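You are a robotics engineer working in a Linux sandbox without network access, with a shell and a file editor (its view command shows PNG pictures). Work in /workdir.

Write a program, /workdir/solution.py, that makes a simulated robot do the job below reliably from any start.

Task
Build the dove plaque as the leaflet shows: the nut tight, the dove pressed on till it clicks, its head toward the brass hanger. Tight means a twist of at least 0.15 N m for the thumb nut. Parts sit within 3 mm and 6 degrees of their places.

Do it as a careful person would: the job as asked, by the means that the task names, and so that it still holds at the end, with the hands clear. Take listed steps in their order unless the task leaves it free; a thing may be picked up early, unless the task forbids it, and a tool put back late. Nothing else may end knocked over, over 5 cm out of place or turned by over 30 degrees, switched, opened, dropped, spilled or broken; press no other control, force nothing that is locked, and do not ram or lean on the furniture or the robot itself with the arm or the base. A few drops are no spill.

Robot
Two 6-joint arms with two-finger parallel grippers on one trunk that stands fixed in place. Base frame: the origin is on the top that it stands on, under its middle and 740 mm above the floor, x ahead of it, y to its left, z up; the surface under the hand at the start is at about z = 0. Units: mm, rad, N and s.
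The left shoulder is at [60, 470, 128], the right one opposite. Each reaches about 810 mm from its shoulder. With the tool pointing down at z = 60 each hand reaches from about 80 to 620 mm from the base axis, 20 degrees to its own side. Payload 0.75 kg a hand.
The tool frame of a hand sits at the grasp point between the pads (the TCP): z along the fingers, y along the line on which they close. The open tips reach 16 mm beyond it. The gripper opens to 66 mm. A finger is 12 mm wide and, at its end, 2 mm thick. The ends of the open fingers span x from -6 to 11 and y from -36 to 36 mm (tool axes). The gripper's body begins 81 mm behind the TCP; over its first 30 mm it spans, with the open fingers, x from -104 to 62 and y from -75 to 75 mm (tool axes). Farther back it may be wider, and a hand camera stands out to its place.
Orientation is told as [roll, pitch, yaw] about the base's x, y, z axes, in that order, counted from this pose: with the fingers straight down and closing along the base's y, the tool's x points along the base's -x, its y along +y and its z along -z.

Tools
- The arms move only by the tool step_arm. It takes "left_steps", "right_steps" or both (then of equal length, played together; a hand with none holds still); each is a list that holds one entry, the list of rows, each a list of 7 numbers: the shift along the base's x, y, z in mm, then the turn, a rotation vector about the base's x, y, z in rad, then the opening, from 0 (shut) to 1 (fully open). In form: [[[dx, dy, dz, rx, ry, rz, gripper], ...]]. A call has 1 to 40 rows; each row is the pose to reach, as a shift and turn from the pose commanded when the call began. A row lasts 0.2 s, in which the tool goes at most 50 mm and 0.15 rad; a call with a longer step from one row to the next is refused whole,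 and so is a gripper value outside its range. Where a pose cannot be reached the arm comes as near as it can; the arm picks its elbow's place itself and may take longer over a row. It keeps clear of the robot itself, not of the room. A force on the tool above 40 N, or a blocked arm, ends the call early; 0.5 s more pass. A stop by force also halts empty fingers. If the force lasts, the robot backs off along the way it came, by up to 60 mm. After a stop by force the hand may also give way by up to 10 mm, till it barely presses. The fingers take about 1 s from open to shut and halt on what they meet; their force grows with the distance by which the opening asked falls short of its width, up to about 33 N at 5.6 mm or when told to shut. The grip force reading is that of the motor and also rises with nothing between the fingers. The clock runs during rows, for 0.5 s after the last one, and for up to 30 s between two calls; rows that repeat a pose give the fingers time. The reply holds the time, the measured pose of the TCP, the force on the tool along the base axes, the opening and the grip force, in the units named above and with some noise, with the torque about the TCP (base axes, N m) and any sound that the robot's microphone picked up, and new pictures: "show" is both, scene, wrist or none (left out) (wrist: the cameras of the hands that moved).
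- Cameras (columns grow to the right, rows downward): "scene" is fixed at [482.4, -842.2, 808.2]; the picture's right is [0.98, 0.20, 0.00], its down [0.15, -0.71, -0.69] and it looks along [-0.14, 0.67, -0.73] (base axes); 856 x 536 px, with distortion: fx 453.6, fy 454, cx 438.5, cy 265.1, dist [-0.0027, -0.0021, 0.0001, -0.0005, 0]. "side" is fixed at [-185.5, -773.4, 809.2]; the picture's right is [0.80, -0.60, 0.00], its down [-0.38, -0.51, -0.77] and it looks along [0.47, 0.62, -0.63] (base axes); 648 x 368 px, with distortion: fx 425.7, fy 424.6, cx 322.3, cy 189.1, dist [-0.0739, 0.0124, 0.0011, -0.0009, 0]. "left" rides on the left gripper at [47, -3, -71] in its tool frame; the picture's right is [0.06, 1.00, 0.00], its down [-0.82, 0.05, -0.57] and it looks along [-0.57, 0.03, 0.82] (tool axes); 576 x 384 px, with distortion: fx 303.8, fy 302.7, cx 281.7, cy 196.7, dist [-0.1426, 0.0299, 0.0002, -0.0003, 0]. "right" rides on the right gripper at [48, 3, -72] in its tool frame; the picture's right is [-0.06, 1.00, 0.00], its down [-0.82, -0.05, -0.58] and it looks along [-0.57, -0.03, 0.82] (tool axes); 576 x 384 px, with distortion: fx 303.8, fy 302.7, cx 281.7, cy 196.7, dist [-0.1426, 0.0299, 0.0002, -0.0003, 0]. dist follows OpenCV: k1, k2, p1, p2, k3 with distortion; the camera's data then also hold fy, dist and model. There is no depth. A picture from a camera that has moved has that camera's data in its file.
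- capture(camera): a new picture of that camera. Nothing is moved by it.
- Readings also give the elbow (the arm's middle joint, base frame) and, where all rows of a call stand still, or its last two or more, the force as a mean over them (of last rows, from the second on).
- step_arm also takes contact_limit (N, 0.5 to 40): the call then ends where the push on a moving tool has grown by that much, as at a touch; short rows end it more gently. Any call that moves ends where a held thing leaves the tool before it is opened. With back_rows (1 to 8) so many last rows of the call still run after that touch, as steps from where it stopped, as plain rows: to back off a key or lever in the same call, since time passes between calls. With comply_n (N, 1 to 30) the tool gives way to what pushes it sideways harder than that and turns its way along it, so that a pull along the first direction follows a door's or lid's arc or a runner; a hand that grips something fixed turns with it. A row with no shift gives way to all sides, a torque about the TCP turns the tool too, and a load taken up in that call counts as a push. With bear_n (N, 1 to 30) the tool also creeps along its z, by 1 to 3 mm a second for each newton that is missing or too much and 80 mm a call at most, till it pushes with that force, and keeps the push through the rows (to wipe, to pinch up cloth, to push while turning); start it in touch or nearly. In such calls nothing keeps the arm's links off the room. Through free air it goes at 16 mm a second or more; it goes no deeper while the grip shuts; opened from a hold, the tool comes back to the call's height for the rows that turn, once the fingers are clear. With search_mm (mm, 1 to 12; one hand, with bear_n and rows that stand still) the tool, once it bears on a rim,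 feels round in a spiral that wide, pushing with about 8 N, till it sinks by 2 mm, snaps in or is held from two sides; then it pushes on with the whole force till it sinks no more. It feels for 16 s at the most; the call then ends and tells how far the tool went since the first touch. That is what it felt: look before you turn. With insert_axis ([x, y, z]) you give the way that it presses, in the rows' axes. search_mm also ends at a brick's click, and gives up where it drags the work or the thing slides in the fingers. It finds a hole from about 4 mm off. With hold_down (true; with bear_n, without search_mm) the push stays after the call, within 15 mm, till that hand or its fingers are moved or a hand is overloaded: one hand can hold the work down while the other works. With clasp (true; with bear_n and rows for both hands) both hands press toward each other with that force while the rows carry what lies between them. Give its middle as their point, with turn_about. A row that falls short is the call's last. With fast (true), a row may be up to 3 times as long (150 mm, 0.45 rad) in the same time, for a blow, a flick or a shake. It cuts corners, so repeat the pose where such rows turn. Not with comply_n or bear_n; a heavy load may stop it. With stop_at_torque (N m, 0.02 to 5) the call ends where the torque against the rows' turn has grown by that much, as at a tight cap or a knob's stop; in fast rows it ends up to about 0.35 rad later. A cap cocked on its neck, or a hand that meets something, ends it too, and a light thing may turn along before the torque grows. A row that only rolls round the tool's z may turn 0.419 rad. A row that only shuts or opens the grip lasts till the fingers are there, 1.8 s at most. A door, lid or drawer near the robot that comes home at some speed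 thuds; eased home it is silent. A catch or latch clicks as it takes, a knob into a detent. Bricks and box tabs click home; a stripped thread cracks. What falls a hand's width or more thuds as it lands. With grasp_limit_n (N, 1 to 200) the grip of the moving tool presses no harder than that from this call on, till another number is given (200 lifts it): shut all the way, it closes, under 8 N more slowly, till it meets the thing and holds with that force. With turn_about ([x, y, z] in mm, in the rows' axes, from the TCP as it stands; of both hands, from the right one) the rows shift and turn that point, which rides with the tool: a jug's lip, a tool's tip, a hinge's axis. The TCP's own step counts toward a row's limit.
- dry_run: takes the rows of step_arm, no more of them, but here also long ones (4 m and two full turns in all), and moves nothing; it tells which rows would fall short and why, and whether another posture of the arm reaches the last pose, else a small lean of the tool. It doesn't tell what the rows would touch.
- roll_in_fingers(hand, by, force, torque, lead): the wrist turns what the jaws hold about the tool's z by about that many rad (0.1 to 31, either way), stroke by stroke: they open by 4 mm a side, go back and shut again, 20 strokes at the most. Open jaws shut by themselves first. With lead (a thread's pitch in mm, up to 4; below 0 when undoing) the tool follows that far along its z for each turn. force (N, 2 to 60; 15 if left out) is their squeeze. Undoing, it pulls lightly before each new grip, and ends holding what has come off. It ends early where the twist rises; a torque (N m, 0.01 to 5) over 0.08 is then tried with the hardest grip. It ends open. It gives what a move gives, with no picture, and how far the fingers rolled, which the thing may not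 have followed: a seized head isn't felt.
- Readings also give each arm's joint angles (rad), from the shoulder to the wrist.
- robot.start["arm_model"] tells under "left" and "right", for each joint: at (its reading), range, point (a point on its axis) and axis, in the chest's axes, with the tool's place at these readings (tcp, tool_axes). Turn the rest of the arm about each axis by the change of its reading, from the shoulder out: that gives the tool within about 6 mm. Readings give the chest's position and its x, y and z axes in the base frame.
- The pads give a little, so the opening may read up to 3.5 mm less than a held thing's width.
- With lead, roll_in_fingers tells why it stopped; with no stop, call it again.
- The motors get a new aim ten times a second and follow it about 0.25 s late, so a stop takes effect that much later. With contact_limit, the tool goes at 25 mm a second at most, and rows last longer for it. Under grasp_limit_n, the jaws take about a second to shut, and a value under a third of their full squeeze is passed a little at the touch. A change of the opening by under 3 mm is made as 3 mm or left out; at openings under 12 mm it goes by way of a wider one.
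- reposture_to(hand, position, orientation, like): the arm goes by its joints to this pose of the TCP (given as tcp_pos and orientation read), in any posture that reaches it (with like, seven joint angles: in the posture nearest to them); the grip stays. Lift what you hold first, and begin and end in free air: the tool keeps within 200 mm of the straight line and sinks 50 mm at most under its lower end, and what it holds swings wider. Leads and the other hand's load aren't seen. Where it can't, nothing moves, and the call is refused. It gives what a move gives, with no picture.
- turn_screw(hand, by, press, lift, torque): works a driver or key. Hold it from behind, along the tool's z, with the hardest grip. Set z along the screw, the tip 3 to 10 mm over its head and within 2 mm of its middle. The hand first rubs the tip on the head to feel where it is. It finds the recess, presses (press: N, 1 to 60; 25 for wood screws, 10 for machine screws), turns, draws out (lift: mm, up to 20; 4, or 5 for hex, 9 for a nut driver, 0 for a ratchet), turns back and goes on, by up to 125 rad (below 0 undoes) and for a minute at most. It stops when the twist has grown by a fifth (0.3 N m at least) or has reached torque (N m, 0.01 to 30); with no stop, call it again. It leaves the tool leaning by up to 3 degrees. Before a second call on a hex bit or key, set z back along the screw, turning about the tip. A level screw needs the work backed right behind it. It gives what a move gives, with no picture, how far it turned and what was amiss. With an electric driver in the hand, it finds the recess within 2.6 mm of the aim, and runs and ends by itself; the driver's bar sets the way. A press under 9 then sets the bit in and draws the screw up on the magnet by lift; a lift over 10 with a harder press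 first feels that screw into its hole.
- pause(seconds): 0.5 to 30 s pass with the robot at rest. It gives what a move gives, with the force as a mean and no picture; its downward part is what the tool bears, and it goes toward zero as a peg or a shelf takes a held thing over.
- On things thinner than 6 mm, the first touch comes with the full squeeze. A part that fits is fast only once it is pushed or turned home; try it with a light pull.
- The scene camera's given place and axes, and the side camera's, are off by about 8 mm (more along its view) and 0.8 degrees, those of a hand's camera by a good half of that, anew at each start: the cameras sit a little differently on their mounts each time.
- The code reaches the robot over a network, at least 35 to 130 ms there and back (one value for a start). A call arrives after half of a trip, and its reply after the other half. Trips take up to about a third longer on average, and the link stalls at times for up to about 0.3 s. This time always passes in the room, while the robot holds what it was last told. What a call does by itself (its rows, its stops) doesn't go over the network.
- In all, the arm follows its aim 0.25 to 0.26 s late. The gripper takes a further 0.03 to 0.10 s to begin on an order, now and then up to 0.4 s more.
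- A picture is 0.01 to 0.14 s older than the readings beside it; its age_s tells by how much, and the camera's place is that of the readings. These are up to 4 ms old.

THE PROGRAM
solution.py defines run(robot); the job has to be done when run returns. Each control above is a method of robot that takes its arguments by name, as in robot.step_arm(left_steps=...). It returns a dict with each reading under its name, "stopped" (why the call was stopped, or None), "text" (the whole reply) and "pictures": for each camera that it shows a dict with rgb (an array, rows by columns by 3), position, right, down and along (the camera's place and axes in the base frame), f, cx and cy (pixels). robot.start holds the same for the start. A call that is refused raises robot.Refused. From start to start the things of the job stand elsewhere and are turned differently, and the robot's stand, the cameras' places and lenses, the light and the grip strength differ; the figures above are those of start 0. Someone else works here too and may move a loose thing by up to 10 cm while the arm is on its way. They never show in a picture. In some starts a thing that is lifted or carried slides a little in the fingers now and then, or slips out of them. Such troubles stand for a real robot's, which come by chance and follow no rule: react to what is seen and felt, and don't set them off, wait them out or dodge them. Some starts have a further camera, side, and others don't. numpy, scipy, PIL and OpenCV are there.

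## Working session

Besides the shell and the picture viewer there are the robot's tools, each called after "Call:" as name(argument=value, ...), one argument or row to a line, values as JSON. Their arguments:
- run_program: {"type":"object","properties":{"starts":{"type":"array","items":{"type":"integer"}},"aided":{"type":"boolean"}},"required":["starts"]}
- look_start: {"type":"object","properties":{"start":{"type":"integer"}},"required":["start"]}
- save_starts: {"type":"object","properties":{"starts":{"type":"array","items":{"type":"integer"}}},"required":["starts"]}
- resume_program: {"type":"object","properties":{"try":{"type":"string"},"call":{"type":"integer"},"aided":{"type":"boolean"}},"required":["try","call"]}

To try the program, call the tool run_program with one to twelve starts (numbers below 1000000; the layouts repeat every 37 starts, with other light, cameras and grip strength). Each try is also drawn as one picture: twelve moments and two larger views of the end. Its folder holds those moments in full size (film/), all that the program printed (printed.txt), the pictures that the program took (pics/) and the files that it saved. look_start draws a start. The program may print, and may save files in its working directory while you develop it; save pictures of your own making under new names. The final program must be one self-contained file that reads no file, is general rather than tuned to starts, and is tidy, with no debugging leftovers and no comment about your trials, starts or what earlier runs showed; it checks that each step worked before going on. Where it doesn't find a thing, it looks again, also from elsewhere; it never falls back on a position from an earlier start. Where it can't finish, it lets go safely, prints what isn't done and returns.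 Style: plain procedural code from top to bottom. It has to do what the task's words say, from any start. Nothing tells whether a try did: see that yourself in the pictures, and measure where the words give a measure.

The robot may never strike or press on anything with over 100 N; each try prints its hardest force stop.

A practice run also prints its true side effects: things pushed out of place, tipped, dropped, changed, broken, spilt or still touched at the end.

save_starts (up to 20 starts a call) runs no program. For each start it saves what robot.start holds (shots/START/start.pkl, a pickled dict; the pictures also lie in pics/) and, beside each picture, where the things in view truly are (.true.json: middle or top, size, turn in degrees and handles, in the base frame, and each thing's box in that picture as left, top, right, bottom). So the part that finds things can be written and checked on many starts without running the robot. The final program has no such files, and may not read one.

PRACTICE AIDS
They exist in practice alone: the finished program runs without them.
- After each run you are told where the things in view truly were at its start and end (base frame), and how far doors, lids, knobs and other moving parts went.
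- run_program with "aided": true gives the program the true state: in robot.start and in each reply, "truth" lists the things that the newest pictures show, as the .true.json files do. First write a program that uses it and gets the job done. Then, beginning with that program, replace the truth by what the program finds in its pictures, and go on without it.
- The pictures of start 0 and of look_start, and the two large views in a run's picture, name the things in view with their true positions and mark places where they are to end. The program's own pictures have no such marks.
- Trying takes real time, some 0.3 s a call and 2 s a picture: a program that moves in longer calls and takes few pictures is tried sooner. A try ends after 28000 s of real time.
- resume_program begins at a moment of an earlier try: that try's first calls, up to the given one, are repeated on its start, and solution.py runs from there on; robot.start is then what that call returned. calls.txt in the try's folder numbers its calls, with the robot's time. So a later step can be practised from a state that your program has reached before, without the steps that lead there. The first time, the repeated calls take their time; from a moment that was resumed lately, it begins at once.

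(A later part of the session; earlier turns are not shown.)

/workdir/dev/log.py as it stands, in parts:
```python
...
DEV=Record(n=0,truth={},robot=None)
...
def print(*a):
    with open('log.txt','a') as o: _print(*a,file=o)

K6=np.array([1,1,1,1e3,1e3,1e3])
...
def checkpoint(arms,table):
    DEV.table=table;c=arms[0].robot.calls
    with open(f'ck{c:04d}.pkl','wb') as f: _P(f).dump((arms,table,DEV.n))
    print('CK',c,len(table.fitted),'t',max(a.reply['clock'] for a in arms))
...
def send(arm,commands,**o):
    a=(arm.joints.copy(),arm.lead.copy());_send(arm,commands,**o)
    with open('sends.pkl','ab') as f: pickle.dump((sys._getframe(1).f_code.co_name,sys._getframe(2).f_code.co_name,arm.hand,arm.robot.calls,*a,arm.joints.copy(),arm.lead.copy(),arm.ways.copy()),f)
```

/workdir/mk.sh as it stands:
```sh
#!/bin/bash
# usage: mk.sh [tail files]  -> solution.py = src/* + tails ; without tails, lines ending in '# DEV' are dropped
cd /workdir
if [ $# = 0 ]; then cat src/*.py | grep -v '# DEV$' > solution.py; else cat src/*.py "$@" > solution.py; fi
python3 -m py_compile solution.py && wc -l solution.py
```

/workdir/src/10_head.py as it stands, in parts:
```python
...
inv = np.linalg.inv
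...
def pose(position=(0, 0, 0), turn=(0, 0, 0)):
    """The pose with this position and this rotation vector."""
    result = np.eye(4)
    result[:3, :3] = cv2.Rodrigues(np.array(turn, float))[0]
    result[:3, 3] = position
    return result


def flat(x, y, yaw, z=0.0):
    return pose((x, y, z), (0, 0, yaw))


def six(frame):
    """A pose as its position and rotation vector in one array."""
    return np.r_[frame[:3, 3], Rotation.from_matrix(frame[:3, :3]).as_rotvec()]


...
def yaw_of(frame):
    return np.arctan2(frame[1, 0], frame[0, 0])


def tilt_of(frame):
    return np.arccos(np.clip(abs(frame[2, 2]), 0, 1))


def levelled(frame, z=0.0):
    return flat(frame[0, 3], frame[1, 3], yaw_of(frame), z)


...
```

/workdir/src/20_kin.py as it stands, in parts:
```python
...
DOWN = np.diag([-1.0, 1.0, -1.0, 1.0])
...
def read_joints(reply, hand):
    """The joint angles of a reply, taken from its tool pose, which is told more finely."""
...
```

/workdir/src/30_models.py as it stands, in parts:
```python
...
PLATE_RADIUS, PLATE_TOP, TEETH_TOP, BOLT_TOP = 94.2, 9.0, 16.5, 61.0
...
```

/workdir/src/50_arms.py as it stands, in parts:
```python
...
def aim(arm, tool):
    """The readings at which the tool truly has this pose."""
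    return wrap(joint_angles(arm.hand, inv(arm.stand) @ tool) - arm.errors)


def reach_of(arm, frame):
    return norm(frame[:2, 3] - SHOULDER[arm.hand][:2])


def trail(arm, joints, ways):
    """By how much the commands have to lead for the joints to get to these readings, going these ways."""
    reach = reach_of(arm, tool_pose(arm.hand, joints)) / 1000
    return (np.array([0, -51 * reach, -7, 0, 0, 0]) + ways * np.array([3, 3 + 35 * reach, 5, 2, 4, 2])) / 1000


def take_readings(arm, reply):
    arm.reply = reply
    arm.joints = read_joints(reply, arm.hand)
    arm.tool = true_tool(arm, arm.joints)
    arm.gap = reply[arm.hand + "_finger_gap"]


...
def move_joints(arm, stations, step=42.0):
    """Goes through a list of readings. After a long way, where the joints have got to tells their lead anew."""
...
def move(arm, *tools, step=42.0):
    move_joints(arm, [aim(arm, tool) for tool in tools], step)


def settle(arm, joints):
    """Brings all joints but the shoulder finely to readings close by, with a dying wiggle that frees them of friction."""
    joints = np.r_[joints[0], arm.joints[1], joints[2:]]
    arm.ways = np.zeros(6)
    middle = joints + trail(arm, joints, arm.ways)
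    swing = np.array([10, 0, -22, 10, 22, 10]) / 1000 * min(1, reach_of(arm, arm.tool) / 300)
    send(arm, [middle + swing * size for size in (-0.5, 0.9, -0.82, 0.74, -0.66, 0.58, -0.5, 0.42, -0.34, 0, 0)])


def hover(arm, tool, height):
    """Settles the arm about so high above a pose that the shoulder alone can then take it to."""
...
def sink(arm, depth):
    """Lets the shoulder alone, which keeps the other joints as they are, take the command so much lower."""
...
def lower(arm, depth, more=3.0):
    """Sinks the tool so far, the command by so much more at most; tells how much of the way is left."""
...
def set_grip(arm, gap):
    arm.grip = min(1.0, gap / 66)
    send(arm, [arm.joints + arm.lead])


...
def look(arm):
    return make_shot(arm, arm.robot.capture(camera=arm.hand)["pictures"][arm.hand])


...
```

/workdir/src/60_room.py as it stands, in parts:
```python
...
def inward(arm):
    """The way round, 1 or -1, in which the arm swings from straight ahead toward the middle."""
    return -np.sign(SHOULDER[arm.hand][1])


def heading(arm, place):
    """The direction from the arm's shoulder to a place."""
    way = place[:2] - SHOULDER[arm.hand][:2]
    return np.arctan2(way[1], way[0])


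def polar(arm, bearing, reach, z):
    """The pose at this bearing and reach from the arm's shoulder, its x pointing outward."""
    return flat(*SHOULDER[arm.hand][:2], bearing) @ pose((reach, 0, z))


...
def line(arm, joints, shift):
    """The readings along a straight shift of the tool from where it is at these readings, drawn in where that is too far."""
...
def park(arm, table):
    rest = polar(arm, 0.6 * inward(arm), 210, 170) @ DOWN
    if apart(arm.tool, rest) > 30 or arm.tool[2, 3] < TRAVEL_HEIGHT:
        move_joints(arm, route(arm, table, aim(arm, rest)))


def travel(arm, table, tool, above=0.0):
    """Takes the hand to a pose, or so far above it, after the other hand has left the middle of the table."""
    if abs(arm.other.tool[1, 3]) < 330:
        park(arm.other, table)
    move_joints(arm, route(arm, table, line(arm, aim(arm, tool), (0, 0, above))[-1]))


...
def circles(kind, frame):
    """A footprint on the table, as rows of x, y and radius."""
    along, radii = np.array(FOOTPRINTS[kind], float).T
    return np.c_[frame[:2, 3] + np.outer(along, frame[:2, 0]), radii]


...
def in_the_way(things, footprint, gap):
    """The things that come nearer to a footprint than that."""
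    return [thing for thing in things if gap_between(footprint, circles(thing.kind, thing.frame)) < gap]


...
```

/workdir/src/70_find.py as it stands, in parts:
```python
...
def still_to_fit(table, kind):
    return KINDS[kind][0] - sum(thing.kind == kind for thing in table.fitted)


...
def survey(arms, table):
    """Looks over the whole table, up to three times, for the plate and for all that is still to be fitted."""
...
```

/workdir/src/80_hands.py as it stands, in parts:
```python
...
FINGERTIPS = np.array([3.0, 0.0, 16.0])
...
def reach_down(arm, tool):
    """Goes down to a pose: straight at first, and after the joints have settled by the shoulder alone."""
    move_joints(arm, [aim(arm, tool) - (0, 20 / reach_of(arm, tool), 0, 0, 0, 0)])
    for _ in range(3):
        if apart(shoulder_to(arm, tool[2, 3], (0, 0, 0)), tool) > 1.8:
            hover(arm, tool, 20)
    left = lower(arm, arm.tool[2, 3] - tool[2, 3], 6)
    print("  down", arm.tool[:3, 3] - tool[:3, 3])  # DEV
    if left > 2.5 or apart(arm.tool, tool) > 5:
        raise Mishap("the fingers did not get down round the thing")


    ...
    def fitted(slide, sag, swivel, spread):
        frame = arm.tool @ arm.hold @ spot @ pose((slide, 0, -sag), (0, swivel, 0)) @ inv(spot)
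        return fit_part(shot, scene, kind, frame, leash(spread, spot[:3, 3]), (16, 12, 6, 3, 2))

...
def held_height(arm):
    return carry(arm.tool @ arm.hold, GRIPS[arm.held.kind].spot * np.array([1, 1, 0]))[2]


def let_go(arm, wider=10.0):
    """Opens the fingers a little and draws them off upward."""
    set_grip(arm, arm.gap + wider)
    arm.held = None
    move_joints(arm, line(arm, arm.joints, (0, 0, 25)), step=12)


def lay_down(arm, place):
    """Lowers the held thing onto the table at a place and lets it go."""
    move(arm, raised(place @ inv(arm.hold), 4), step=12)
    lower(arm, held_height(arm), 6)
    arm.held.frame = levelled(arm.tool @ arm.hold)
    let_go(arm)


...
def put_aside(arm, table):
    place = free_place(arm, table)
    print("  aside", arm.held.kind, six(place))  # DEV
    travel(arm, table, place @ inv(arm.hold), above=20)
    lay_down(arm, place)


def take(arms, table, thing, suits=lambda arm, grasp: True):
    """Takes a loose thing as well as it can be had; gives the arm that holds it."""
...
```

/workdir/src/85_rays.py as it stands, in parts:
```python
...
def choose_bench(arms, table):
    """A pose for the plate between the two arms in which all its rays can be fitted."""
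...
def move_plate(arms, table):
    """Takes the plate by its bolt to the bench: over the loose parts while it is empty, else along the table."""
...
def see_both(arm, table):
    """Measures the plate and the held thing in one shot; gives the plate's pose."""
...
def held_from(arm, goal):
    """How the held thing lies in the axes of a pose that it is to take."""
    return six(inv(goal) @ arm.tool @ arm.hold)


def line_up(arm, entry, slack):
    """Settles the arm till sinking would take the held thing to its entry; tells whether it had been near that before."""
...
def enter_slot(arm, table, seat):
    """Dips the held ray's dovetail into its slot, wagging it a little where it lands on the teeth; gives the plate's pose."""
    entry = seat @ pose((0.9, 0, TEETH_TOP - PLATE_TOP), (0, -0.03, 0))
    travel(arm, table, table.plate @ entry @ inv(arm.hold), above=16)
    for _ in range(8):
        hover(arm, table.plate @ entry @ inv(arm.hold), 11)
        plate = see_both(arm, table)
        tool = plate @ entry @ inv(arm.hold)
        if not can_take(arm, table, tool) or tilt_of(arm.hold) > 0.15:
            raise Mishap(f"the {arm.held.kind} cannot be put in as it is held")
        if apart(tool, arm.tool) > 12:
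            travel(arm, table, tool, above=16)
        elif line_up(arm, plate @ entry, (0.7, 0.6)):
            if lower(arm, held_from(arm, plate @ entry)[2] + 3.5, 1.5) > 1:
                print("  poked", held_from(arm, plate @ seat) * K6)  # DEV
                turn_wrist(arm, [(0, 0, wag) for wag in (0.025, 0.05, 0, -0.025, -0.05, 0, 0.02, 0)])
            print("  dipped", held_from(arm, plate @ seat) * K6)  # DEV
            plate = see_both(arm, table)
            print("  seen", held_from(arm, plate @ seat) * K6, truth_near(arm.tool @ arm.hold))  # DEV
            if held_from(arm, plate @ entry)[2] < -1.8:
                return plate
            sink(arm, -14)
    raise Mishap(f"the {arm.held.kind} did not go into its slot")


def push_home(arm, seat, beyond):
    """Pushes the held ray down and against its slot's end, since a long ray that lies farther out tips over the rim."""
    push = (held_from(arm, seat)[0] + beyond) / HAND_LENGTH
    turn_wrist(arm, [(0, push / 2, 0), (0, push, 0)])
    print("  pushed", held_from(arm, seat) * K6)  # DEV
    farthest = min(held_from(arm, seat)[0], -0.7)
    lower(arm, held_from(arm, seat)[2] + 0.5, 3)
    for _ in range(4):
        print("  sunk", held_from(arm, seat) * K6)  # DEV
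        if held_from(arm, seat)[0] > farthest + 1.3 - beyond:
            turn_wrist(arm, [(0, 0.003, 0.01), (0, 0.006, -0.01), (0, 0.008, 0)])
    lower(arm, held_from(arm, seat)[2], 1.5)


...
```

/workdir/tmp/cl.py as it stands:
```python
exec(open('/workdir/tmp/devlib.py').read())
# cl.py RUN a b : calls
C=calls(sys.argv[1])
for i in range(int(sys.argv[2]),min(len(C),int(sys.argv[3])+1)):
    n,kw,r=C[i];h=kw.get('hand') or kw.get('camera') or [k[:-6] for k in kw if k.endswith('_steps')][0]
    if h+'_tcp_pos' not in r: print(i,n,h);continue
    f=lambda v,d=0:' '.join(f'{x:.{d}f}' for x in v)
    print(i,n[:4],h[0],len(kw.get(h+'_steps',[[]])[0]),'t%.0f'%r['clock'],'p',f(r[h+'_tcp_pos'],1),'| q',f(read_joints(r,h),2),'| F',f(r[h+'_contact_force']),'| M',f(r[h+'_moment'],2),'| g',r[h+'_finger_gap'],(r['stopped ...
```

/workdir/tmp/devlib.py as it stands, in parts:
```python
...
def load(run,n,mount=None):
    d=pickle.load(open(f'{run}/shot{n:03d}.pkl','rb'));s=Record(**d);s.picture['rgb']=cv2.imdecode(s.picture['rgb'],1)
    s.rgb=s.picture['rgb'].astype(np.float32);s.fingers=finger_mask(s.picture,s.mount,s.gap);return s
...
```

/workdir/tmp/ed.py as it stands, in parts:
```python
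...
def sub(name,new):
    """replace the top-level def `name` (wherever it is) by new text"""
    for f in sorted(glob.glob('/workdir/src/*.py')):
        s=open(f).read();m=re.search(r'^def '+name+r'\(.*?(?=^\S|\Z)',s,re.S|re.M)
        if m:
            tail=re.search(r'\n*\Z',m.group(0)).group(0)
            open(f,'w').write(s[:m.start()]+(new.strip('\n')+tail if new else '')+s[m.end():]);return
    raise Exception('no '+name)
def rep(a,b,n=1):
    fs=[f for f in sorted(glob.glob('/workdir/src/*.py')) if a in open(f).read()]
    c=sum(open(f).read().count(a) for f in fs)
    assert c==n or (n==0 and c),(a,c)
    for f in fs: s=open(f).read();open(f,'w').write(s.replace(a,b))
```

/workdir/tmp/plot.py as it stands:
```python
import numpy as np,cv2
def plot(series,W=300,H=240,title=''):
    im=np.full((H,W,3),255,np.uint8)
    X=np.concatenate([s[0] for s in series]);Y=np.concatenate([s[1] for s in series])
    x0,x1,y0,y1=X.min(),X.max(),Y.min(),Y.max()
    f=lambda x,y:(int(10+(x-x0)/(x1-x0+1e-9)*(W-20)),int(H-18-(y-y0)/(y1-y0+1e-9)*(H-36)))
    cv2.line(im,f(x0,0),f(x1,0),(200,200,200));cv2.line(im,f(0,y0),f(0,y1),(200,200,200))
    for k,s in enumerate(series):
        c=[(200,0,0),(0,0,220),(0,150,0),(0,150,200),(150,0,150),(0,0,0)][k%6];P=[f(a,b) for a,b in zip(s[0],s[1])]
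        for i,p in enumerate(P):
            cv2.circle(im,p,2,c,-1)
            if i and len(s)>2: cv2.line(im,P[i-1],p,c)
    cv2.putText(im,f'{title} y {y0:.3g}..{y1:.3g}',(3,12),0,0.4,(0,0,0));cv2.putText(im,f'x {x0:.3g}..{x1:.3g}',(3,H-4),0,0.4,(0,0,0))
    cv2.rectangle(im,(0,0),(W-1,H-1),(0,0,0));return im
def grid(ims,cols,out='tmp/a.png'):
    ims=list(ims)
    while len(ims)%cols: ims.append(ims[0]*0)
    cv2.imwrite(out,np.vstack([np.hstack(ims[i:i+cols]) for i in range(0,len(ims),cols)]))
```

```bash
cd /workdir && python3 tmp/cl.py runs/017_start10 62 77; cat tmp/devlib.py | head -80; python3 - <<'E'
import pickle
s=pickle.load(open('/workdir/shots/0/start.pkl','rb'))
print(s.keys()); print(s['text'][:1500])
E
```

```text
62 capture right
63 step r 15 t153 p 235.6 -355.2 169.2 | q 0.59 -0.47 2.22 -0.01 1.40 -0.07 | F 8 7 3 | M 0.23 -0.31 0.04 | g 66.0 
64 step l 19 t158 p 344.0 115.1 98.3 | q -0.87 0.37 1.50 -0.07 1.25 -1.21 | F -10 11 -3 | M -0.15 -0.20 0.03 | g 66.0 
65 capture left
66 step l 3 t159 p 349.1 110.5 43.7 | q -0.87 0.43 1.60 -0.06 1.04 -1.21 | F 3 -3 5 | M 0.19 0.22 0.07 | g 35.0 
67 step l 6 t161 p 346.7 113.8 22.0 | q -0.87 0.47 1.61 -0.06 1.03 -1.21 | F -0 0 2 | M -0.11 -0.15 -0.03 | g 35.0 
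68 step l 1 t162 p 346.0 114.3 20.4 | q -0.87 0.48 1.61 -0.06 1.03 -1.21 | F -4 4 3 | M -0.23 -0.20 -0.03 | g 18.5 
69 step l 40 t171 p 183.6 246.8 109.4 | q -1.02 -0.28 2.28 -0.06 1.11 2.31 | F 4 -4 -2 | M -0.20 -0.07 0.09 | g 18.5 
70 step l 7 t173 p 205.9 204.5 40.7 | q -1.03 0.01 2.24 -0.07 0.87 2.45 | F 1 -2 6 | M 0.30 0.11 -0.04 | g 18.5 
71 step l 3 t174 p 207.9 206.9 22.4 | q -1.03 0.05 2.26 -0.07 0.80 2.45 | F 2 -3 5 | M 0.24 0.16 -0.04 | g 18.5 
72 step l 2 t175 p 207.7 207.8 19.8 | q -1.03 0.06 2.26 -0.06 0.80 2.44 | F 0 2 11 | M 0.03 0.21 0.00 | g 18.5 
73 step l 2 t176 p 207.7 207.8 19.7 | q -1.03 0.06 2.26 -0.06 0.80 2.44 | F -3 4 12 | M -0.07 -0.04 -0.09 | g 18.5 
74 step l 2 t177 p 207.6 207.8 19.7 | q -1.03 0.06 2.26 -0.06 0.80 2.44 | F -2 3 14 | M 0.17 0.08 -0.10 | g 18.5 
75 step l 2 t178 p 207.6 207.7 19.7 | q -1.03 0.06 2.26 -0.06 0.80 2.44 | F -4 7 17 | M -0.06 0.02 0.00 | g 18.5 
76 step l 2 t179 p 207.6 207.7 19.6 | q -1.03 0.06 2.26 -0.06 0.80 2.44 | F -5 8 22 | M 0.38 0.07 -0.04 | g 18.5 
77 step l 1 t180 p 207.8 210.6 18.7 | q -1.02 0.06 2.26 -0.06 0.81 2.44 | F 2 -7 -1 | M 0.01 0.06 0.03 | g 25.9 stopped in row 1 (left hand): the force on the tool passed i
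import glob,pickle,time,sys
exec(''.join(open(f).read() for f in sorted(glob.glob('/workdir/src/*.py'))))
sys.path.insert(0,'/workdir/tmp')
from plot import plot,grid
np.set_printoptions(precision=2,suppress=True,linewidth=200)
_l=pickle.load(open('/workdir/shots/0/start.pkl','rb'));NOM={h:inv(tool_pose(h,read_joints(_l,h)))@camera_axes(_l['pictures'][h]) for h in HANDS}
def mkshot(pic,reply,h,mount=None):
    q=read_joints(reply,h);mount=NOM[h] if mount is None else mount
    s=Record(picture=pic,rgb=pic['rgb'].astype(np.float32),hand=h,joints=q,gap=reply[h+'_finger_gap'],maps=None)
    s.camera=tool_pose(h,q)@mount;s.fingers=finger_mask(pic,mount,s.gap);return s
def draw(shot,scene,idx,sc=1.0,crop=None,txt=''):
    im=cv2.resize(shot.picture['rgb'][...,::-1],None,fx=sc,fy=sc,interpolation=cv2.INTER_CUBIC).copy()
    c=cv2.findContours(shot.fingers.astype(np.uint8),cv2.RETR_LIST,cv2.CHAIN_APPROX_NONE)[0]
    cv2.polylines(im,[(x*sc).astype(np.int32) for x in c],False,(255,0,255))
    for i in idx:
        P,W,C=visible_edges(shot,scene,[i])
        if not len(P): continue
        uv,n=edge_pixels(shot.picture,scene[i][1],P,W);o,st=find_edges(yellowness(shot) if scene[i][0][0].tone==GOLD else shot.rgb,uv,n,C,1.5)
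        for p,a,b in zip(uv,o,st): cv2.circle(im,tuple(np.round((p+.5)*sc-.5).astype(int).tolist()),1 if sc>1.2 else 0,(0,255,0) if abs(a)<.9 and b>4.8 else (0,0,255),-1)
    if crop: im=im[int(crop[1]*sc):int(crop[3]*sc),int(crop[0]*sc):int(crop[2]*sc)].copy()
    cv2.putText(im,txt,(4,im.shape[0]-6),0,0.45,(0,255,255));return im
def true_pose(t):
    x,y,z=t['centre'];a=np.radians(t['yaw']);n=t['name']
    if n=='back plate': return flat(x,y,a+np.pi/2)@pose((-22,0,0))
    if n=='long ray': return flat(x,y,a)@pose((-53.5,0,0))
    if n=='short ray': return flat(x,y,a)@pose((-37.5,0,0))
    if n=='wooden dove': return flat(x,y,a+np.pi/2)@pose((2.3,0,0))
    return flat(x,y,a)
KIND={'back plate':'plate','long ray':'long ray','short ray':'short ray','clamp disc':'disc','thumb nut':'nut','wooden dove':'dove'}
def load(run,n,mount=None):
    d=pickle.load(open(f'{run}/shot{n:03d}.pkl','rb'));s=Record(**d);s.picture['rgb']=cv2.imdecode(s.picture['rgb'],1)
    s.rgb=s.picture['rgb'].astype(np.float32);s.fingers=finger_mask(s.picture,s.mount,s.gap);return s
def nshots(run): return len(glob.glob(run+'/shot*.pkl'))
from scipy.spatial import cKDTree
def allpts(model): return np.vstack([np.insert(p.points,2,z,axis=1) for p in model for z in (p.top,p.bottom)])
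def bundle(make,x,shots,frames,sp,spread=[30]*3+[.1]*3,iters=3,reach=1.5,names=None):
    x=np.array(x,float);x0=x.copy();sp=np.broadcast_to(sp,x.shape);pri=list(frames)
    for it in range(iters):
        m=make(x);A=allpts(m);tree=cKDTree(A);dA=[]
        for j in range(len(x)):
            d=np.zeros(len(x));d[j]=1e-6;B=allpts(make(x+d))
            if len(B)!=len(A): d=-d;B=allpts(make(x+d))
            dA.append((B-A)/d[j])
        H=np.diag(1/sp**2);g=(x-x0)/sp**2;rs=[];sh=[]
        for i,s in enumerate(shots):
            f=fit_thing(s,[(m,pri[i])],[0],leash(spread),(4,3,reach));frames[i]=F=f.frame;sh.append(f.share)
            P,W,C=visible_edges(s,[(m,F)],[0])
            if len(P)<20: continue
            uv,n=edge_pixels(s.picture,F,P,W);o,st=find_edges(yellowness(s) if m[0].tone==GOLD else s.rgb,uv,n,C,reach);idx=tree.query(P)[1]
            w=ramp(st,3,9)/(1+(o/(0.4*reach))**2)**2
            Jx=np.array([((project(s.picture,carry(F,P+1e-3*d[idx]))-uv)*n).sum(1)*1e3 for d in dA]).T
            Jf=np.array([((project(s.picture,carry(F@from_six(d),P))-uv)*n).sum(1)*1e5 for d in np.eye(6)*1e-5]).T
            S=np.diag(1/np.array(spread,float)**2);Hff=Jf.T@(Jf*w[:,None])+S;Hxf=Jx.T@(Jf*w[:,None]);gf=-Jf.T@(w*o)+S@six(inv(pri[i])@F)
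            H+=Jx.T@(Jx*w[:,None])-Hxf@np.linalg.solve(Hff,Hxf.T);g+=-Jx.T@(w*o)-Hxf@np.linalg.solve(Hff,gf);rs.append(np.sqrt((w*o*o).sum()/w.sum()))
        x-=np.linalg.solve(H,g)
    print('rms %.2f share %.2f'%(np.mean(rs),np.mean(sh)))
    if names: print(' '.join(f'{n}={v:.2f}({s:.2f})' for n,v,s in zip(names,x,np.sqrt(np.diag(inv(H))))))
    return x
def calls(run):
    out=[]
    with open(run+'/calls.pkl','rb') as f:
        while True:
            try: out.append(pickle.load(f))
            except EOFError: return out
def track(run,h):
    C=calls(run);T=tool_pose(h,read_joints(C[0][2],h));out=[(0,joint_angles(h,T),read_joints(C[0][2],h),C[0][2],0)]
    for i,(n,kw,r) in enumerate(C):
        if h+'_steps' not in kw or n!='step_arm': continue
        row=kw[h+'_steps'][0][-1];T=T.copy();T[:3,3]+=row[:3];T[:3,:3]=pose(turn=row[3:6])[:3,:3]@T[:3,:3]
        if r['stopped']: T=tool_pose(h,read_joints(r,h))
        out.append((i,joint_angles(h,T),read_joints(r,h),r,len(kw[h+'_steps'][0])))
    return out
def cload(run,n):
    s=load(run,n);S,E,M=pickle.load(open(run+'/cal.pkl','rb'))[s.hand];s.cam0=s.camera;s.camera=S@tool_pose(s.hand,s.joints+E)@M;return s
K6=np.array([1,1,1,1e3,1e3,1e3])
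def sends(run):
    out=[]
    with open(run+'/sends.pkl','rb') as f:
        while True:
            try: x=pickle.load(f);out.append(Record(**dict(zip('fn fn2 hand call q0 l0 q1 l1 ways'.split(),x))))
dict_keys(['stopped', 'text', 'clock', 'left_tcp_pos', 'left_orientation', 'left_contact_force', 'left_moment', 'left_finger_gap', 'left_gripper_force', 'left_joint angles', 'left_elbow', 'right_tcp_pos', 'right_orientation', 'right_contact_force', 'right_moment', 'right_finger_gap', 'right_gripper_force', 'right_joint angles', 'right_elbow', 'chest position', 'chest axes', 'pictures', 'arm_model'])
clock: 0.0
left_tcp_pos: [309.3, 282.2, 311.8]
left_orientation: [0.007, 0.005, 0.0]
left_contact_force: [-0.1, 0.6, 0.1]
left_moment: [0.03, 0.03, -0.01]
left_finger_gap: 65.9
left_gripper_force: 0.1
left_joint angles: [0.646, -0.117, 0.0, 1.422, -0.002, 1.845, 0.644]
left_elbow: [79.1, 454.9, 433.1]
right_tcp_pos: [285.8, -48.0, 209.4]
right_orientation: [-0.014, 0.007, 0.0]
right_contact_force: [-0.3, -0.2, 0.1]
right_moment: [-0.04, 0.03, -0.01]
right_finger_gap: 65.9
right_gripper_force: 0.1
right_joint angles: [1.079, 0.45, 0.0, 0.997, 0.0, 1.709, 1.079]
right_elbow: [147.0, -308.1, 372.0]
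chest position: [-0.1, -0.1, 128.0]
chest axes: [[1.0, -0.0002, 0.0], [0.0002, 1.0, 0.0], [0.0, 0.0, 1.0]]
```

```bash
cd /workdir && cat tmp/ed.py && python3 - <<'E'
exec(open('tmp/ed.py').read())
sub('settle','''def settle(arm, joints):
    """Brings all joints but the shoulder finely to readings close by, with a dying wiggle that frees them of friction."""
    joints = np.r_[joints[0], arm.joints[1], joints[2:]]
    arm.ways = np.zeros(6)
    usual = trail(arm, joints, arm.ways)
    swing = np.array([10, 0, -22, 10, 22, 10]) / 1000 * min(1, reach_of(arm, arm.tool) / 300)
    send(arm, [joints + usual + swing * size for size in (-0.5, 0.9, -0.82, 0.74, -0.66, 0.58, -0.5, 0.42, -0.34, 0, 0)])
    arm.lead += (usual - arm.lead) * (0.5, 0, 0.5, 0.5, 0.5, 0.5)
''')
sub('lower','''def lower(arm, depth, nudges):
    """Sinks the tool so far, with at most so many nudges more where it falls short; tells how much of the way is left."""
    goal = arm.tool[2, 3] - depth
    if depth > 0.5:
        sink(arm, depth)
    for _ in range(nudges):
        if arm.tool[2, 3] > goal + 0.8:
            sink(arm, 0.0035 * reach_of(arm, arm.tool))
    return arm.tool[2, 3] - goal
''')
rep("arm.tool[2, 3] - tool[2, 3], 6)","arm.tool[2, 3] - tool[2, 3], 4)",1)
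rep("lower(arm, held_height(arm), 6)","lower(arm, held_height(arm) - 1, 2)",1)
rep("[2] + 3.5, 1.5) > 1","[2] + 3.5, 1) > 1",1)
rep("[2] + 0.5, 3)","[2] + 0.5, 2)",1)
rep("seat)[2], 1.5)","seat)[2], 1)",1)
rep("""    set_grip(arm, arm.gap + wider)
    arm.held = None
""","""    arm.held = None
    set_grip(arm, arm.gap + wider)
""",1)
E
cat > dev/exp8.py <<'E'
def brief(r,h):
    f=lambda v,d=0:' '.join(f'{x:.{d}f}' for x in v)
    print('   t%.0f'%r['clock'],'p',f(r[h+'_tcp_pos'],1),'| q',f(read_joints(r,h),3),'| F',f(r[h+'_contact_force']),'| M',f(r[h+'_moment'],2),'| g',r[h+'_finger_gap'])
    for l in r['text'].split('\n'):
        if not l.startswith(('clock','left_','right_','chest')) and 'allow a turn' not in l: print('     >',l)
    k=[k for k in r if not k.startswith(('clock','left_','right_','chest','text','stopped','pictures','truth')) and 'allow a turn' not in k]
    if k: print('     keys',{x:r[x] for x in k})
def tr(arm):
    s=look(arm);print('   shot',s.n,'call',arm.robot.calls,[(t['name'][:6],t['centre'],t['yaw'],t['tilt'],t['foot_top_z']) for t in DEV.truth if t['centre'][2]>10 and 'ray' not in t['name']])
def over_bolt(arm,table,entry,back):
    view=table.plate@entry@inv(arm.hold)@pose((-back,0,0))
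    travel(arm,table,view,above=16);hover(arm,view,11)
    plate=see_both(arm,table);line_up(arm,plate@entry,(0.5,0.5));tr(arm);return plate
def entry_for(arm,table,roll):
    return flat(0,0,heading(arm,table.plate[:3,3])-roll-yaw_of(table.plate)+yaw_of(DOWN@arm.hold),BOLT_TOP)
def get(arms,table,kind):
    thing=[t for t in table.loose if t.kind==kind][0]
    while True:
        arm=take(arms,table,thing)
        if tilt_of(arm.hold)<.1: return arm,thing
        put_aside(arm,table)
def resync(arm):
    arm.ways=np.zeros(6);arm.lead=trail(arm,arm.joints,arm.ways);arm.held=None
    move_joints(arm,line(arm,arm.joints,(0,0,50)),step=12);print('   lead resid',(arm.lead-trail(arm,arm.joints,arm.ways))*1e3);arm.lead=trail(arm,arm.joints,arm.ways)
def show_underside(arm,table):
    for a,y in ((arm,50),(arm.other,70)):
        park(a,table)
    for a,y in ((arm,40),(arm.other,60)):
        s=-inward(a);T=np.eye(4);T[:3,2]=(0,-s,0);T[:3,0]=(0,0,1);T[:3,1]=np.cross(T[:3,2],T[:3,0]);T[:3,3]=(260,s*y,300 if a is arm else 275)
        print('   joints',aim(a,T));move(a,polar(a,inward(a)*.8,300,280)@pose(turn=(0,-.8,0))@DOWN@flat(0,0,aim(a,T)[5]/2),T)
    tr(arm.other)
    for a in (arm.other,arm): move(a,polar(a,inward(a)*.8,300,280)@pose(turn=(0,-.8,0))@DOWN);park(a,table)
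def build(arms,table):
  try:
    if not table.known:
        survey(arms,table);table.known=True;table.bench=choose_bench(arms,table)
        for t in in_the_way(table.loose,circles('plaque',table.bench),0): put_aside(take(arms,table,t),table)
        move_plate(arms,table)
    checkpoint(arms,table)
    if still_to_fit(table,'disc'):
        arm,thing=get(arms,table,'disc');entry=entry_for(arm,table,inward(arm)*1.57)
        plate=over_bolt(arm,table,entry,65)
        print('left',lower(arm,held_from(arm,plate@entry)[2]+5,1));tr(arm)
        seat=levelled(entry,TEETH_TOP+3)
        move(arm,plate@seat@inv(arm.hold),step=6);print('off',held_from(arm,plate@seat)*K6);brief(arm.reply,arm.hand)
        let_go(arm);tr(arm);thing.seat=pose((0,0,TEETH_TOP));table.loose.remove(thing);table.fitted.append(thing)
    checkpoint(arms,table)
    if still_to_fit(table,'nut'):
        FINGERTIPS[0]=0.5
        arm,thing=get(arms,table,'nut');FINGERTIPS[0]=3;entry=entry_for(arm,table,0)
        plate=over_bolt(arm,table,entry,0)
        print('left',lower(arm,held_from(arm,plate@entry)[2]+4,1));tr(arm);print('off',held_from(arm,plate@entry)*K6,six(arm.hold));checkpoint(arms,table)
        for by in (6.28,12.56,31,31,31,31,31):
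            take_readings(arm,arm.robot.roll_in_fingers(hand=arm.hand,by=by,lead=1.0,torque=0.25));brief(arm.reply,arm.hand);tr(arm)
            if 'twist' in arm.reply['text']: break
        arm.grip=.6;resync(arm);tr(arm)
        thing.seat=pose((0,0,TEETH_TOP+18));table.loose.remove(thing);table.fitted.append(thing)
    checkpoint(arms,table)
    if still_to_fit(table,'dove'):
        arm,thing=get(arms,table,'dove');show_underside(arm,table);checkpoint(arms,table)
  except Mishap as m: print('MISHAP',m)
E
./mk.sh dev/log.py dev/exp8.py
```

```text
import re,glob
def sub(name,new):
    """replace the top-level def `name` (wherever it is) by new text"""
    for f in sorted(glob.glob('/workdir/src/*.py')):
        s=open(f).read();m=re.search(r'^def '+name+r'\(.*?(?=^\S|\Z)',s,re.S|re.M)
        if m:
            tail=re.search(r'\n*\Z',m.group(0)).group(0)
            open(f,'w').write(s[:m.start()]+(new.strip('\n')+tail if new else '')+s[m.end():]);return
    raise Exception('no '+name)
def rep(a,b,n=1):
    fs=[f for f in sorted(glob.glob('/workdir/src/*.py')) if a in open(f).read()]
    c=sum(open(f).read().count(a) for f in fs)
    assert c==n or (n==0 and c),(a,c)
    for f in fs: s=open(f).read();open(f,'w').write(s.replace(a,b))
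1631 solution.py
```

Call:
run_program(
  starts=[7,10],
  aided=true,
)

```text
start 7: the program ran to its end; ended at 562 s after 164 calls; force stops 0; side effects: dp dove is still touched; picture: runs/018_start7/film.png
truly, at the start (base frame, mm): back plate middle [432.0, -114.0, 31.0], turned -87.0 degrees; long ray middle [313.0, 90.0, 6.0], turned 55.0 degrees; long ray middle [204.0, 307.0, 6.0], turned 112.0 degrees; long ray middle [310.0, 257.0, 6.0], turned -8.0 degrees; long ray middle [449.0, 57.0, 6.0], turned -111.0 degrees; long ray middle [481.0, 152.0, 6.0], turned 2.0 degrees; long ray middle [380.0, 197.0, 6.0], turned 4.0 degrees; short ray middle [223.0, -229.0, 6.0], turned -137.0 degrees; short ray middle [91.0, -235.0, 6.0], turned 23.0 degrees; short ray middle [490.0, -413.0, 6.0], turned 75.0 degrees; short ray middle [235.0, -8.0, 6.0], turned -83.0 degrees; short ray middle [335.0, -358.0, 6.0], turned 140.0 degrees; short ray middle [639.0, -387.0, 6.0], turned 78.0 degrees; clamp disc middle [370.0, -544.0, 9.0], turned 105.0 degrees; thumb nut middle [413.0, -330.0, 6.0], turned 116.0 degrees; wooden dove middle [487.0, 361.0, 9.0], turned -149.0 degrees
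truly, at the end (base frame, mm): back plate middle [245.0, -9.0, 31.0], turned -103.0 degrees; long ray middle [202.0, 216.0, 6.0], turned 164.0 degrees; long ray middle [204.0, 307.0, 6.0], turned 112.0 degrees; long ray middle [310.0, 257.0, 6.0], turned -8.0 degrees; long ray middle [449.0, 57.0, 6.0], turned -111.0 degrees; long ray middle [481.0, 152.0, 6.0], turned 2.0 degrees; long ray middle [380.0, 197.0, 6.0], turned 4.0 degrees; short ray middle [223.0, -229.0, 6.0], turned -137.0 degrees; short ray middle [91.0, -235.0, 6.0], turned 23.0 degrees; short ray middle [490.0, -413.0, 6.0], turned 75.0 degrees; short ray middle [106.0, 178.0, 6.0], turned -171.0 degrees; short ray middle [335.0, -358.0, 6.0], turned 140.0 degrees; short ray middle [639.0, -387.0, 6.0], turned 78.0 degrees; clamp disc middle [223.0, -4.0, 26.0], turned 93.0 degrees; thumb nut middle [223.0, -4.0, 50.0], turned -10.0 degrees; wooden dove middle [228.0, 356.0, 157.0], turned -125.0 degrees

start 10: the program ran to its end; ended at 260 s after 109 calls; force stops 0; side effects: dp disc is still touched; picture: runs/018_start10/film.png
truly, at the start (base frame, mm): back plate middle [302.0, -60.0, 31.0], turned -88.0 degrees; long ray middle [196.0, 81.0, 6.0], turned 31.0 degrees; long ray middle [119.0, 139.0, 6.0], turned -177.0 degrees; long ray middle [395.0, 190.0, 6.0], turned -166.0 degrees; long ray middle [351.0, 119.0, 6.0], turned 21.0 degrees; long ray middle [275.0, 267.0, 6.0], turned 116.0 degrees; long ray middle [110.0, 281.0, 6.0], turned -100.0 degrees; short ray middle [144.0, -349.0, 6.0], turned 80.0 degrees; short ray middle [631.0, -522.0, 6.0], turned -1.0 degrees; short ray middle [383.0, -274.0, 6.0], turned -100.0 degrees; short ray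 middle [132.0, -166.0, 6.0], turned 66.0 degrees; short ray middle [534.0, -126.0, 6.0], turned 128.0 degrees; short ray middle [462.0, -426.0, 6.0], turned 8.0 degrees; clamp disc middle [613.0, -380.0, 9.0], turned -87.0 degrees; thumb nut middle [323.0, -351.0, 6.0], turned -174.0 degrees; wooden dove middle [426.0, 307.0, 9.0], turned 90.0 degrees
truly, at the end (base frame, mm): back plate middle [271.0, -4.0, 31.0], turned -99.0 degrees; long ray middle [1.0, 181.0, 6.0], turned 121.0 degrees; long ray middle [119.0, 139.0, 6.0], turned -177.0 degrees; long ray middle [395.0, 190.0, 6.0], turned -166.0 degrees; long ray middle [207.0, 211.0, 6.0], turned 163.0 degrees; long ray middle [275.0, 267.0, 6.0], turned 116.0 degrees; long ray middle [110.0, 281.0, 6.0], turned -100.0 degrees; short ray middle [144.0, -349.0, 6.0], turned 80.0 degrees; short ray middle [631.0, -522.0, 6.0], turned -1.0 degrees; short ray middle [383.0, -274.0, 6.0], turned -100.0 degrees; short ray middle [132.0, -166.0, 6.0], turned 66.0 degrees; short ray middle [534.0, -126.0, 6.0], turned 128.0 degrees; short ray middle [462.0, -426.0, 6.0], turned 8.0 degrees; clamp disc middle [233.0, -353.0, 159.0], turned -53.0 degrees; thumb nut middle [323.0, -351.0, 6.0], turned -174.0 degrees; wooden dove middle [426.0, 307.0, 9.0], turned 90.0 degrees
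```

```bash
cd /workdir && sed -n '/take disc/,$p' runs/018_start7/log.txt | cut -c1-300; sed -n '/take disc/,$p' runs/018_start10/log.txt | cut -c1-300
```

```text
take disc right [ 370.31 -547.83    1.22   -0.     -0.     -0.02] tilt 0.00 call 98
  see disc 34 share 0.91 n 242 [ -0.27  -0.15   3.06  -0.27  -6.47 -20.43]
  down [ 1.45  0.31 -0.82]
  gap 36.0 [ 0.72  0.06 -1.64]
  plate 35 share 1.00 n 135 [-0.04  0.21 -0.4  -0.02 -0.92  2.51]
  held 35 share 0.76 0.76 n 146 [ 1.21  0.21 -0.77  1.82  8.7  -6.76] 36.0
  miss [67.2   1.36 -0.06  8.89 10.11 -7.68] height 6.5
  miss [ 1.06 -1.05 -0.   -2.53 -0.38 -2.12] height 13.0
  miss [ 0.5   1.5  -0.    7.22 -0.5  -4.23] height 13.8
  miss [ 0.45  0.02 -0.    2.37  1.22  2.87] height 13.0
   shot 36 call 111 [('back p', [239.0, 0.0, 31.0], -102.0, 0, [0.0, 61.0]), ('clamp ', [220.0, 5.0, 80.0], 95.0, 1, [69.0, 90.0])]
left 0.06997812387298552
   shot 37 call 113 [('back p', [240.0, -1.0, 31.0], -102.0, 0, [0.0, 61.0]), ('clamp ', [218.0, 3.0, 62.0], 95.0, 1, [52.0, 72.0])]
off [ 0.11  0.52  0.86 -0.51 -3.42 -1.62]
   t244 p 219.8 -0.8 43.1 | q 1.218 0.588 1.331 0.065 1.236 1.663 | F 4 8 11 | M -0.26 0.20 0.08 | g 36.0
   shot 38 call 117 [('back p', [241.0, 0.0, 31.0], -102.0, 0, [0.0, 61.0]), ('clamp ', [220.0, 5.0, 26.0], 94.0, 0, [17.0, 35.0])]
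CK 117 1 t 246.6
take nut right [ 415.23 -335.67    0.01    0.     -0.     -0.  ] tilt 0.00 call 117
  see nut 39 share 0.99 n 73 [-0.05  1.28  0.19  0.03 -0.01 -0.42]
  down [ 0.18 -0.1  -1.14]
  gap 26.9 [ 0.15 -0.84 -1.71]
  plate 40 share 0.76 n 457 [ 0.76 -0.09 -0.03 -0.38  1.2  -0.74]
  held 40 share 0.36 0.78 n 32 [ 1.21  0.29 -2.38  0.07 20.55 -3.04] 26.9
  miss [ 1.39  0.97  0.    0.3  13.26 -3.31] height 4.7
  miss [ 0.21 -0.8   0.   -2.65  2.81 -0.9 ] height 13.6
  miss [ 0.1   0.19 -0.    0.89 -0.8  -0.41] height 12.4
   shot 41 call 129 [('back p', [241.0, 0.0, 31.0], -102.0, 0, [0.0, 61.0]), ('clamp ', [220.0, 5.0, 26.0], 94.0, 0, [17.0, 35.0]), ('thumb ', [219.0, 5.0, 82.0], 165.0, 2, [76.0, 88.0])]
left 0.5269080435394642
   shot 42 call 132 [('back p', [241.0, 0.0, 31.0], -102.0, 0, [0.0, 61.0]), ('clamp ', [220.0, 5.0, 26.0], 94.0, 0, [17.0, 35.0]), ('thumb ', [218.0, 4.0, 66.0], 165.0, 1, [60.0, 72.0])]
off [ 0.76  0.1  -3.51  0.59  0.41 -1.97] [-0.9  -0.15 18.66  0.62 -3.06  0.01]
CK 132 1 t 276.3
  [call 133 roll_in_fingers STOPPED: the grip shut on nothing ]
   t325 p 217.4 -2.5 74.0 | q 1.220 0.544 1.298 0.067 1.310 2.517 | F 3 10 3 | M -0.29 0.14 0.02 | g 4.5
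     > fingers rolled: 2.618
     > strokes: 3
     > stopped: the grip shut on nothing
     keys {'fingers rolled': 2.618, 'strokes': 3}
   shot 43 call 134 [('back p', [240.0, -2.0, 31.0], -102.0, 0, [0.0, 61.0]), ('clamp ', [219.0, 2.0, 26.0], 94.0, 0, [17.0, 35.0]), ('thumb ', [218.0, 2.0, 50.0], -1.0, 0, [45.0, 56.0])]
  [call 135 roll_in_fingers STOPPED: the arm has no room for the strokes ]
   t366 p 216.1 -3.3 74.6 | q 1.217 0.544 1.298 0.079 1.318 3.059 | F -0 2 1 | M -0.27 0.01 0.02 | g 4.5
     > fingers rolled: 0.873
     > strokes: 3
     > stopped: the arm has no room for the strokes
     keys {'fingers rolled': 0.873, 'strokes': 3}
   shot 44 call 136 [('back p', [239.0, -4.0, 31.0], -103.0, 0, [0.0, 61.0]), ('clamp ', [218.0, 1.0, 26.0], 94.0, 0, [17.0, 35.0]), ('thumb ', [217.0, 1.0, 50.0], -1.0, 0, [45.0, 56.0])]
  [call 137 roll_in_fingers STOPPED: the arm has no room for the strokes ]
   t396 p 219.0 -4.8 74.0 | q 1.199 0.542 1.305 0.108 1.312 3.059 | F 3 12 3 | M -0.28 -0.01 0.05 | g 5.2
     > fingers rolled: 0.052
     > strokes: 3
     > stopped: the arm has no room for the strokes
     keys {'fingers rolled': 0.052, 'strokes': 3}
   shot 45 call 138 [('back p', [241.0, -6.0, 31.0], -103.0, 0, [0.0, 61.0]), ('clamp ', [220.0, -1.0, 26.0], 94.0, 0, [17.0, 35.0]), ('thumb ', [219.0, -1.0, 50.0], -8.0, 0, [45.0, 56.0])]
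  [call 139 roll_in_fingers STOPPED: the arm has no room for the strokes ]
   t426 p 221.6 -6.5 74.1 | q 1.190 0.539 1.310 0.116 1.310 3.060 | F 4 13 6 | M -0.30 -0.04 0.12 | g 5.2
     > fingers rolled: 0.052
     > strokes: 3
     > stopped: the arm has no room for the strokes
     keys {'fingers rolled': 0.052, 'strokes': 3}
   shot 46 call 140 [('back p', [244.0, -7.0, 31.0], -103.0, 0, [0.0, 61.0]), ('clamp ', [223.0, -1.0, 26.0], 93.0, 0, [17.0, 35.0]), ('thumb ', [222.0, -2.0, 50.0], -9.0, 0, [45.0, 56.0])]
  [call 141 roll_in_fingers STOPPED: the arm has no room for the strokes ]
   t450 p 221.9 -7.5 74.6 | q 1.183 0.539 1.310 0.130 1.316 3.055 | F 1 6 -0 | M -0.25 0.04 0.07 | g 5.2
     > fingers rolled: 0.052
     > strokes: 3
     > stopped: the arm has no room for the strokes
     keys {'fingers rolled': 0.052, 'strokes': 3}
   shot 47 call 142 [('back p', [244.0, -7.0, 31.0], -103.0, 0, [0.0, 61.0]), ('clamp ', [222.0, -2.0, 26.0], 93.0, 0, [17.0, 35.0]), ('thumb ', [222.0, -2.0, 50.0], -10.0, 0, [45.0, 56.0])]
  [call 143 roll_in_fingers STOPPED: the arm has no room for the strokes ]
   t474 p 222.7 -7.1 74.6 | q 1.176 0.537 1.314 0.145 1.309 3.057 | F 4 9 6 | M -0.34 -0.02 0.10 | g 5.2
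     > fingers rolled: 0.052
     > strokes: 3
     > stopped: the arm has no room for the strokes
     keys {'fingers rolled': 0.052, 'strokes': 3}
   shot 48 call 144 [('back p', [244.0, -8.0, 31.0], -103.0, 0, [0.0, 61.0]), ('clamp ', [223.0, -2.0, 26.0], 93.0, 0, [17.0, 35.0]), ('thumb ', [223.0, -3.0, 50.0], -10.0, 0, [45.0, 56.0])]
  [call 145 roll_in_fingers STOPPED: the arm has no room for the strokes ]
   t509 p 223.0 -7.5 75.8 | q 1.172 0.536 1.312 0.154 1.314 2.640 | F -2 -4 -0 | M 0.23 -0.23 -0.03 | g 5.2
     > fingers rolled: 0.593
     > strokes: 3
     > stopped: the arm has no room for the strokes
     keys {'fingers rolled': 0.593, 'strokes': 3}
   shot 49 call 146 [('back p', [244.0, -9.0, 31.0], -103.0, 0, [0.0, 61.0]), ('clamp ', [223.0, -4.0, 26.0], 93.0, 0, [17.0, 35.0]), ('thumb ', [223.0, -4.0, 50.0], -10.0, 0, [45.0, 56.0])]
   lead resid [ 0.83  1.96 -9.71  0.63  1.76 -5.57]
   shot 50 call 148 [('back p', [245.0, -9.0, 31.0], -103.0, 0, [0.0, 61.0]), ('clamp ', [223.0, -4.0, 26.0], 93.0, 0, [17.0, 35.0]), ('thumb ', [223.0, -4.0, 50.0], -10.0, 0, [45.0, 56.0])]
CK 148 2 t 511.2
take dove left [491.13 355.43   0.17  -0.    -0.    -1.04] tilt 0.00 call 148
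  see dove 51 share 0.74 n 167 [ 0.47 -0.4   0.83  0.1  -0.26  2.66]
  down [ 0.67 -0.46 -0.41]
  gap 21.7 [ 0.86 -0.94 -0.43]
   joints [-0.88 -0.08  2.11 -1.98  0.83 -0.91]
   joints [ 0.78 -0.08  2.2   2.15  0.92  0.95]
   shot 52 call 160 [('back p', [245.0, -9.0, 31.0], -103.0, 0, [0.0, 61.0]), ('clamp ', [223.0, -4.0, 26.0], 93.0, 0, [17.0, 35.0]), ('thumb ', [223.0, -4.0, 50.0], -10.0, 0, [45.0, 56.0]), ('wooden', [258.0, 30.0, 304.0], 0.0, 90, [253.0, 356.0])]
CK 164 2 t 561.9
take disc right [ 615.39 -375.01    0.66    0.     -0.     -0.  ] tilt 0.00 call 99
  see disc 34 share 0.94 n 203 [-2.2  -0.23  3.38 -2.63 -6.34 -2.74]
  down [-0.59 -0.78 -5.42]
  gap 38.8 [-0.79 -1.58 -5.24]
MISHAP the back plate is not where it was
```

```bash
cd /workdir && cat tmp/ms.py; python3 tmp/ms.py runs/018_start7 "[35,40,50,52]" 2 1.3
```

```text
exec(open('/workdir/tmp/devlib.py').read())
# ms.py RUN "[idx]" cols scale [crop]
run=sys.argv[1];sc=float(sys.argv[4]);crop=eval(sys.argv[5]) if len(sys.argv)>5 else (0,0,576,384);ims=[]
for n in eval(sys.argv[2]):
    s=load(run,n);im=s.picture['rgb'][crop[1]:crop[3],crop[0]:crop[2],::-1];im=cv2.resize(im,None,fx=sc,fy=sc,interpolation=cv2.INTER_CUBIC if sc>1 else cv2.INTER_AREA).copy()
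    cv2.putText(im,f'{n} {s.hand[0]} c{s.call}',(4,im.shape[0]-6),0,.5,(0,255,255));ims.append(im)
grid(ims,int(sys.argv[3]))
```

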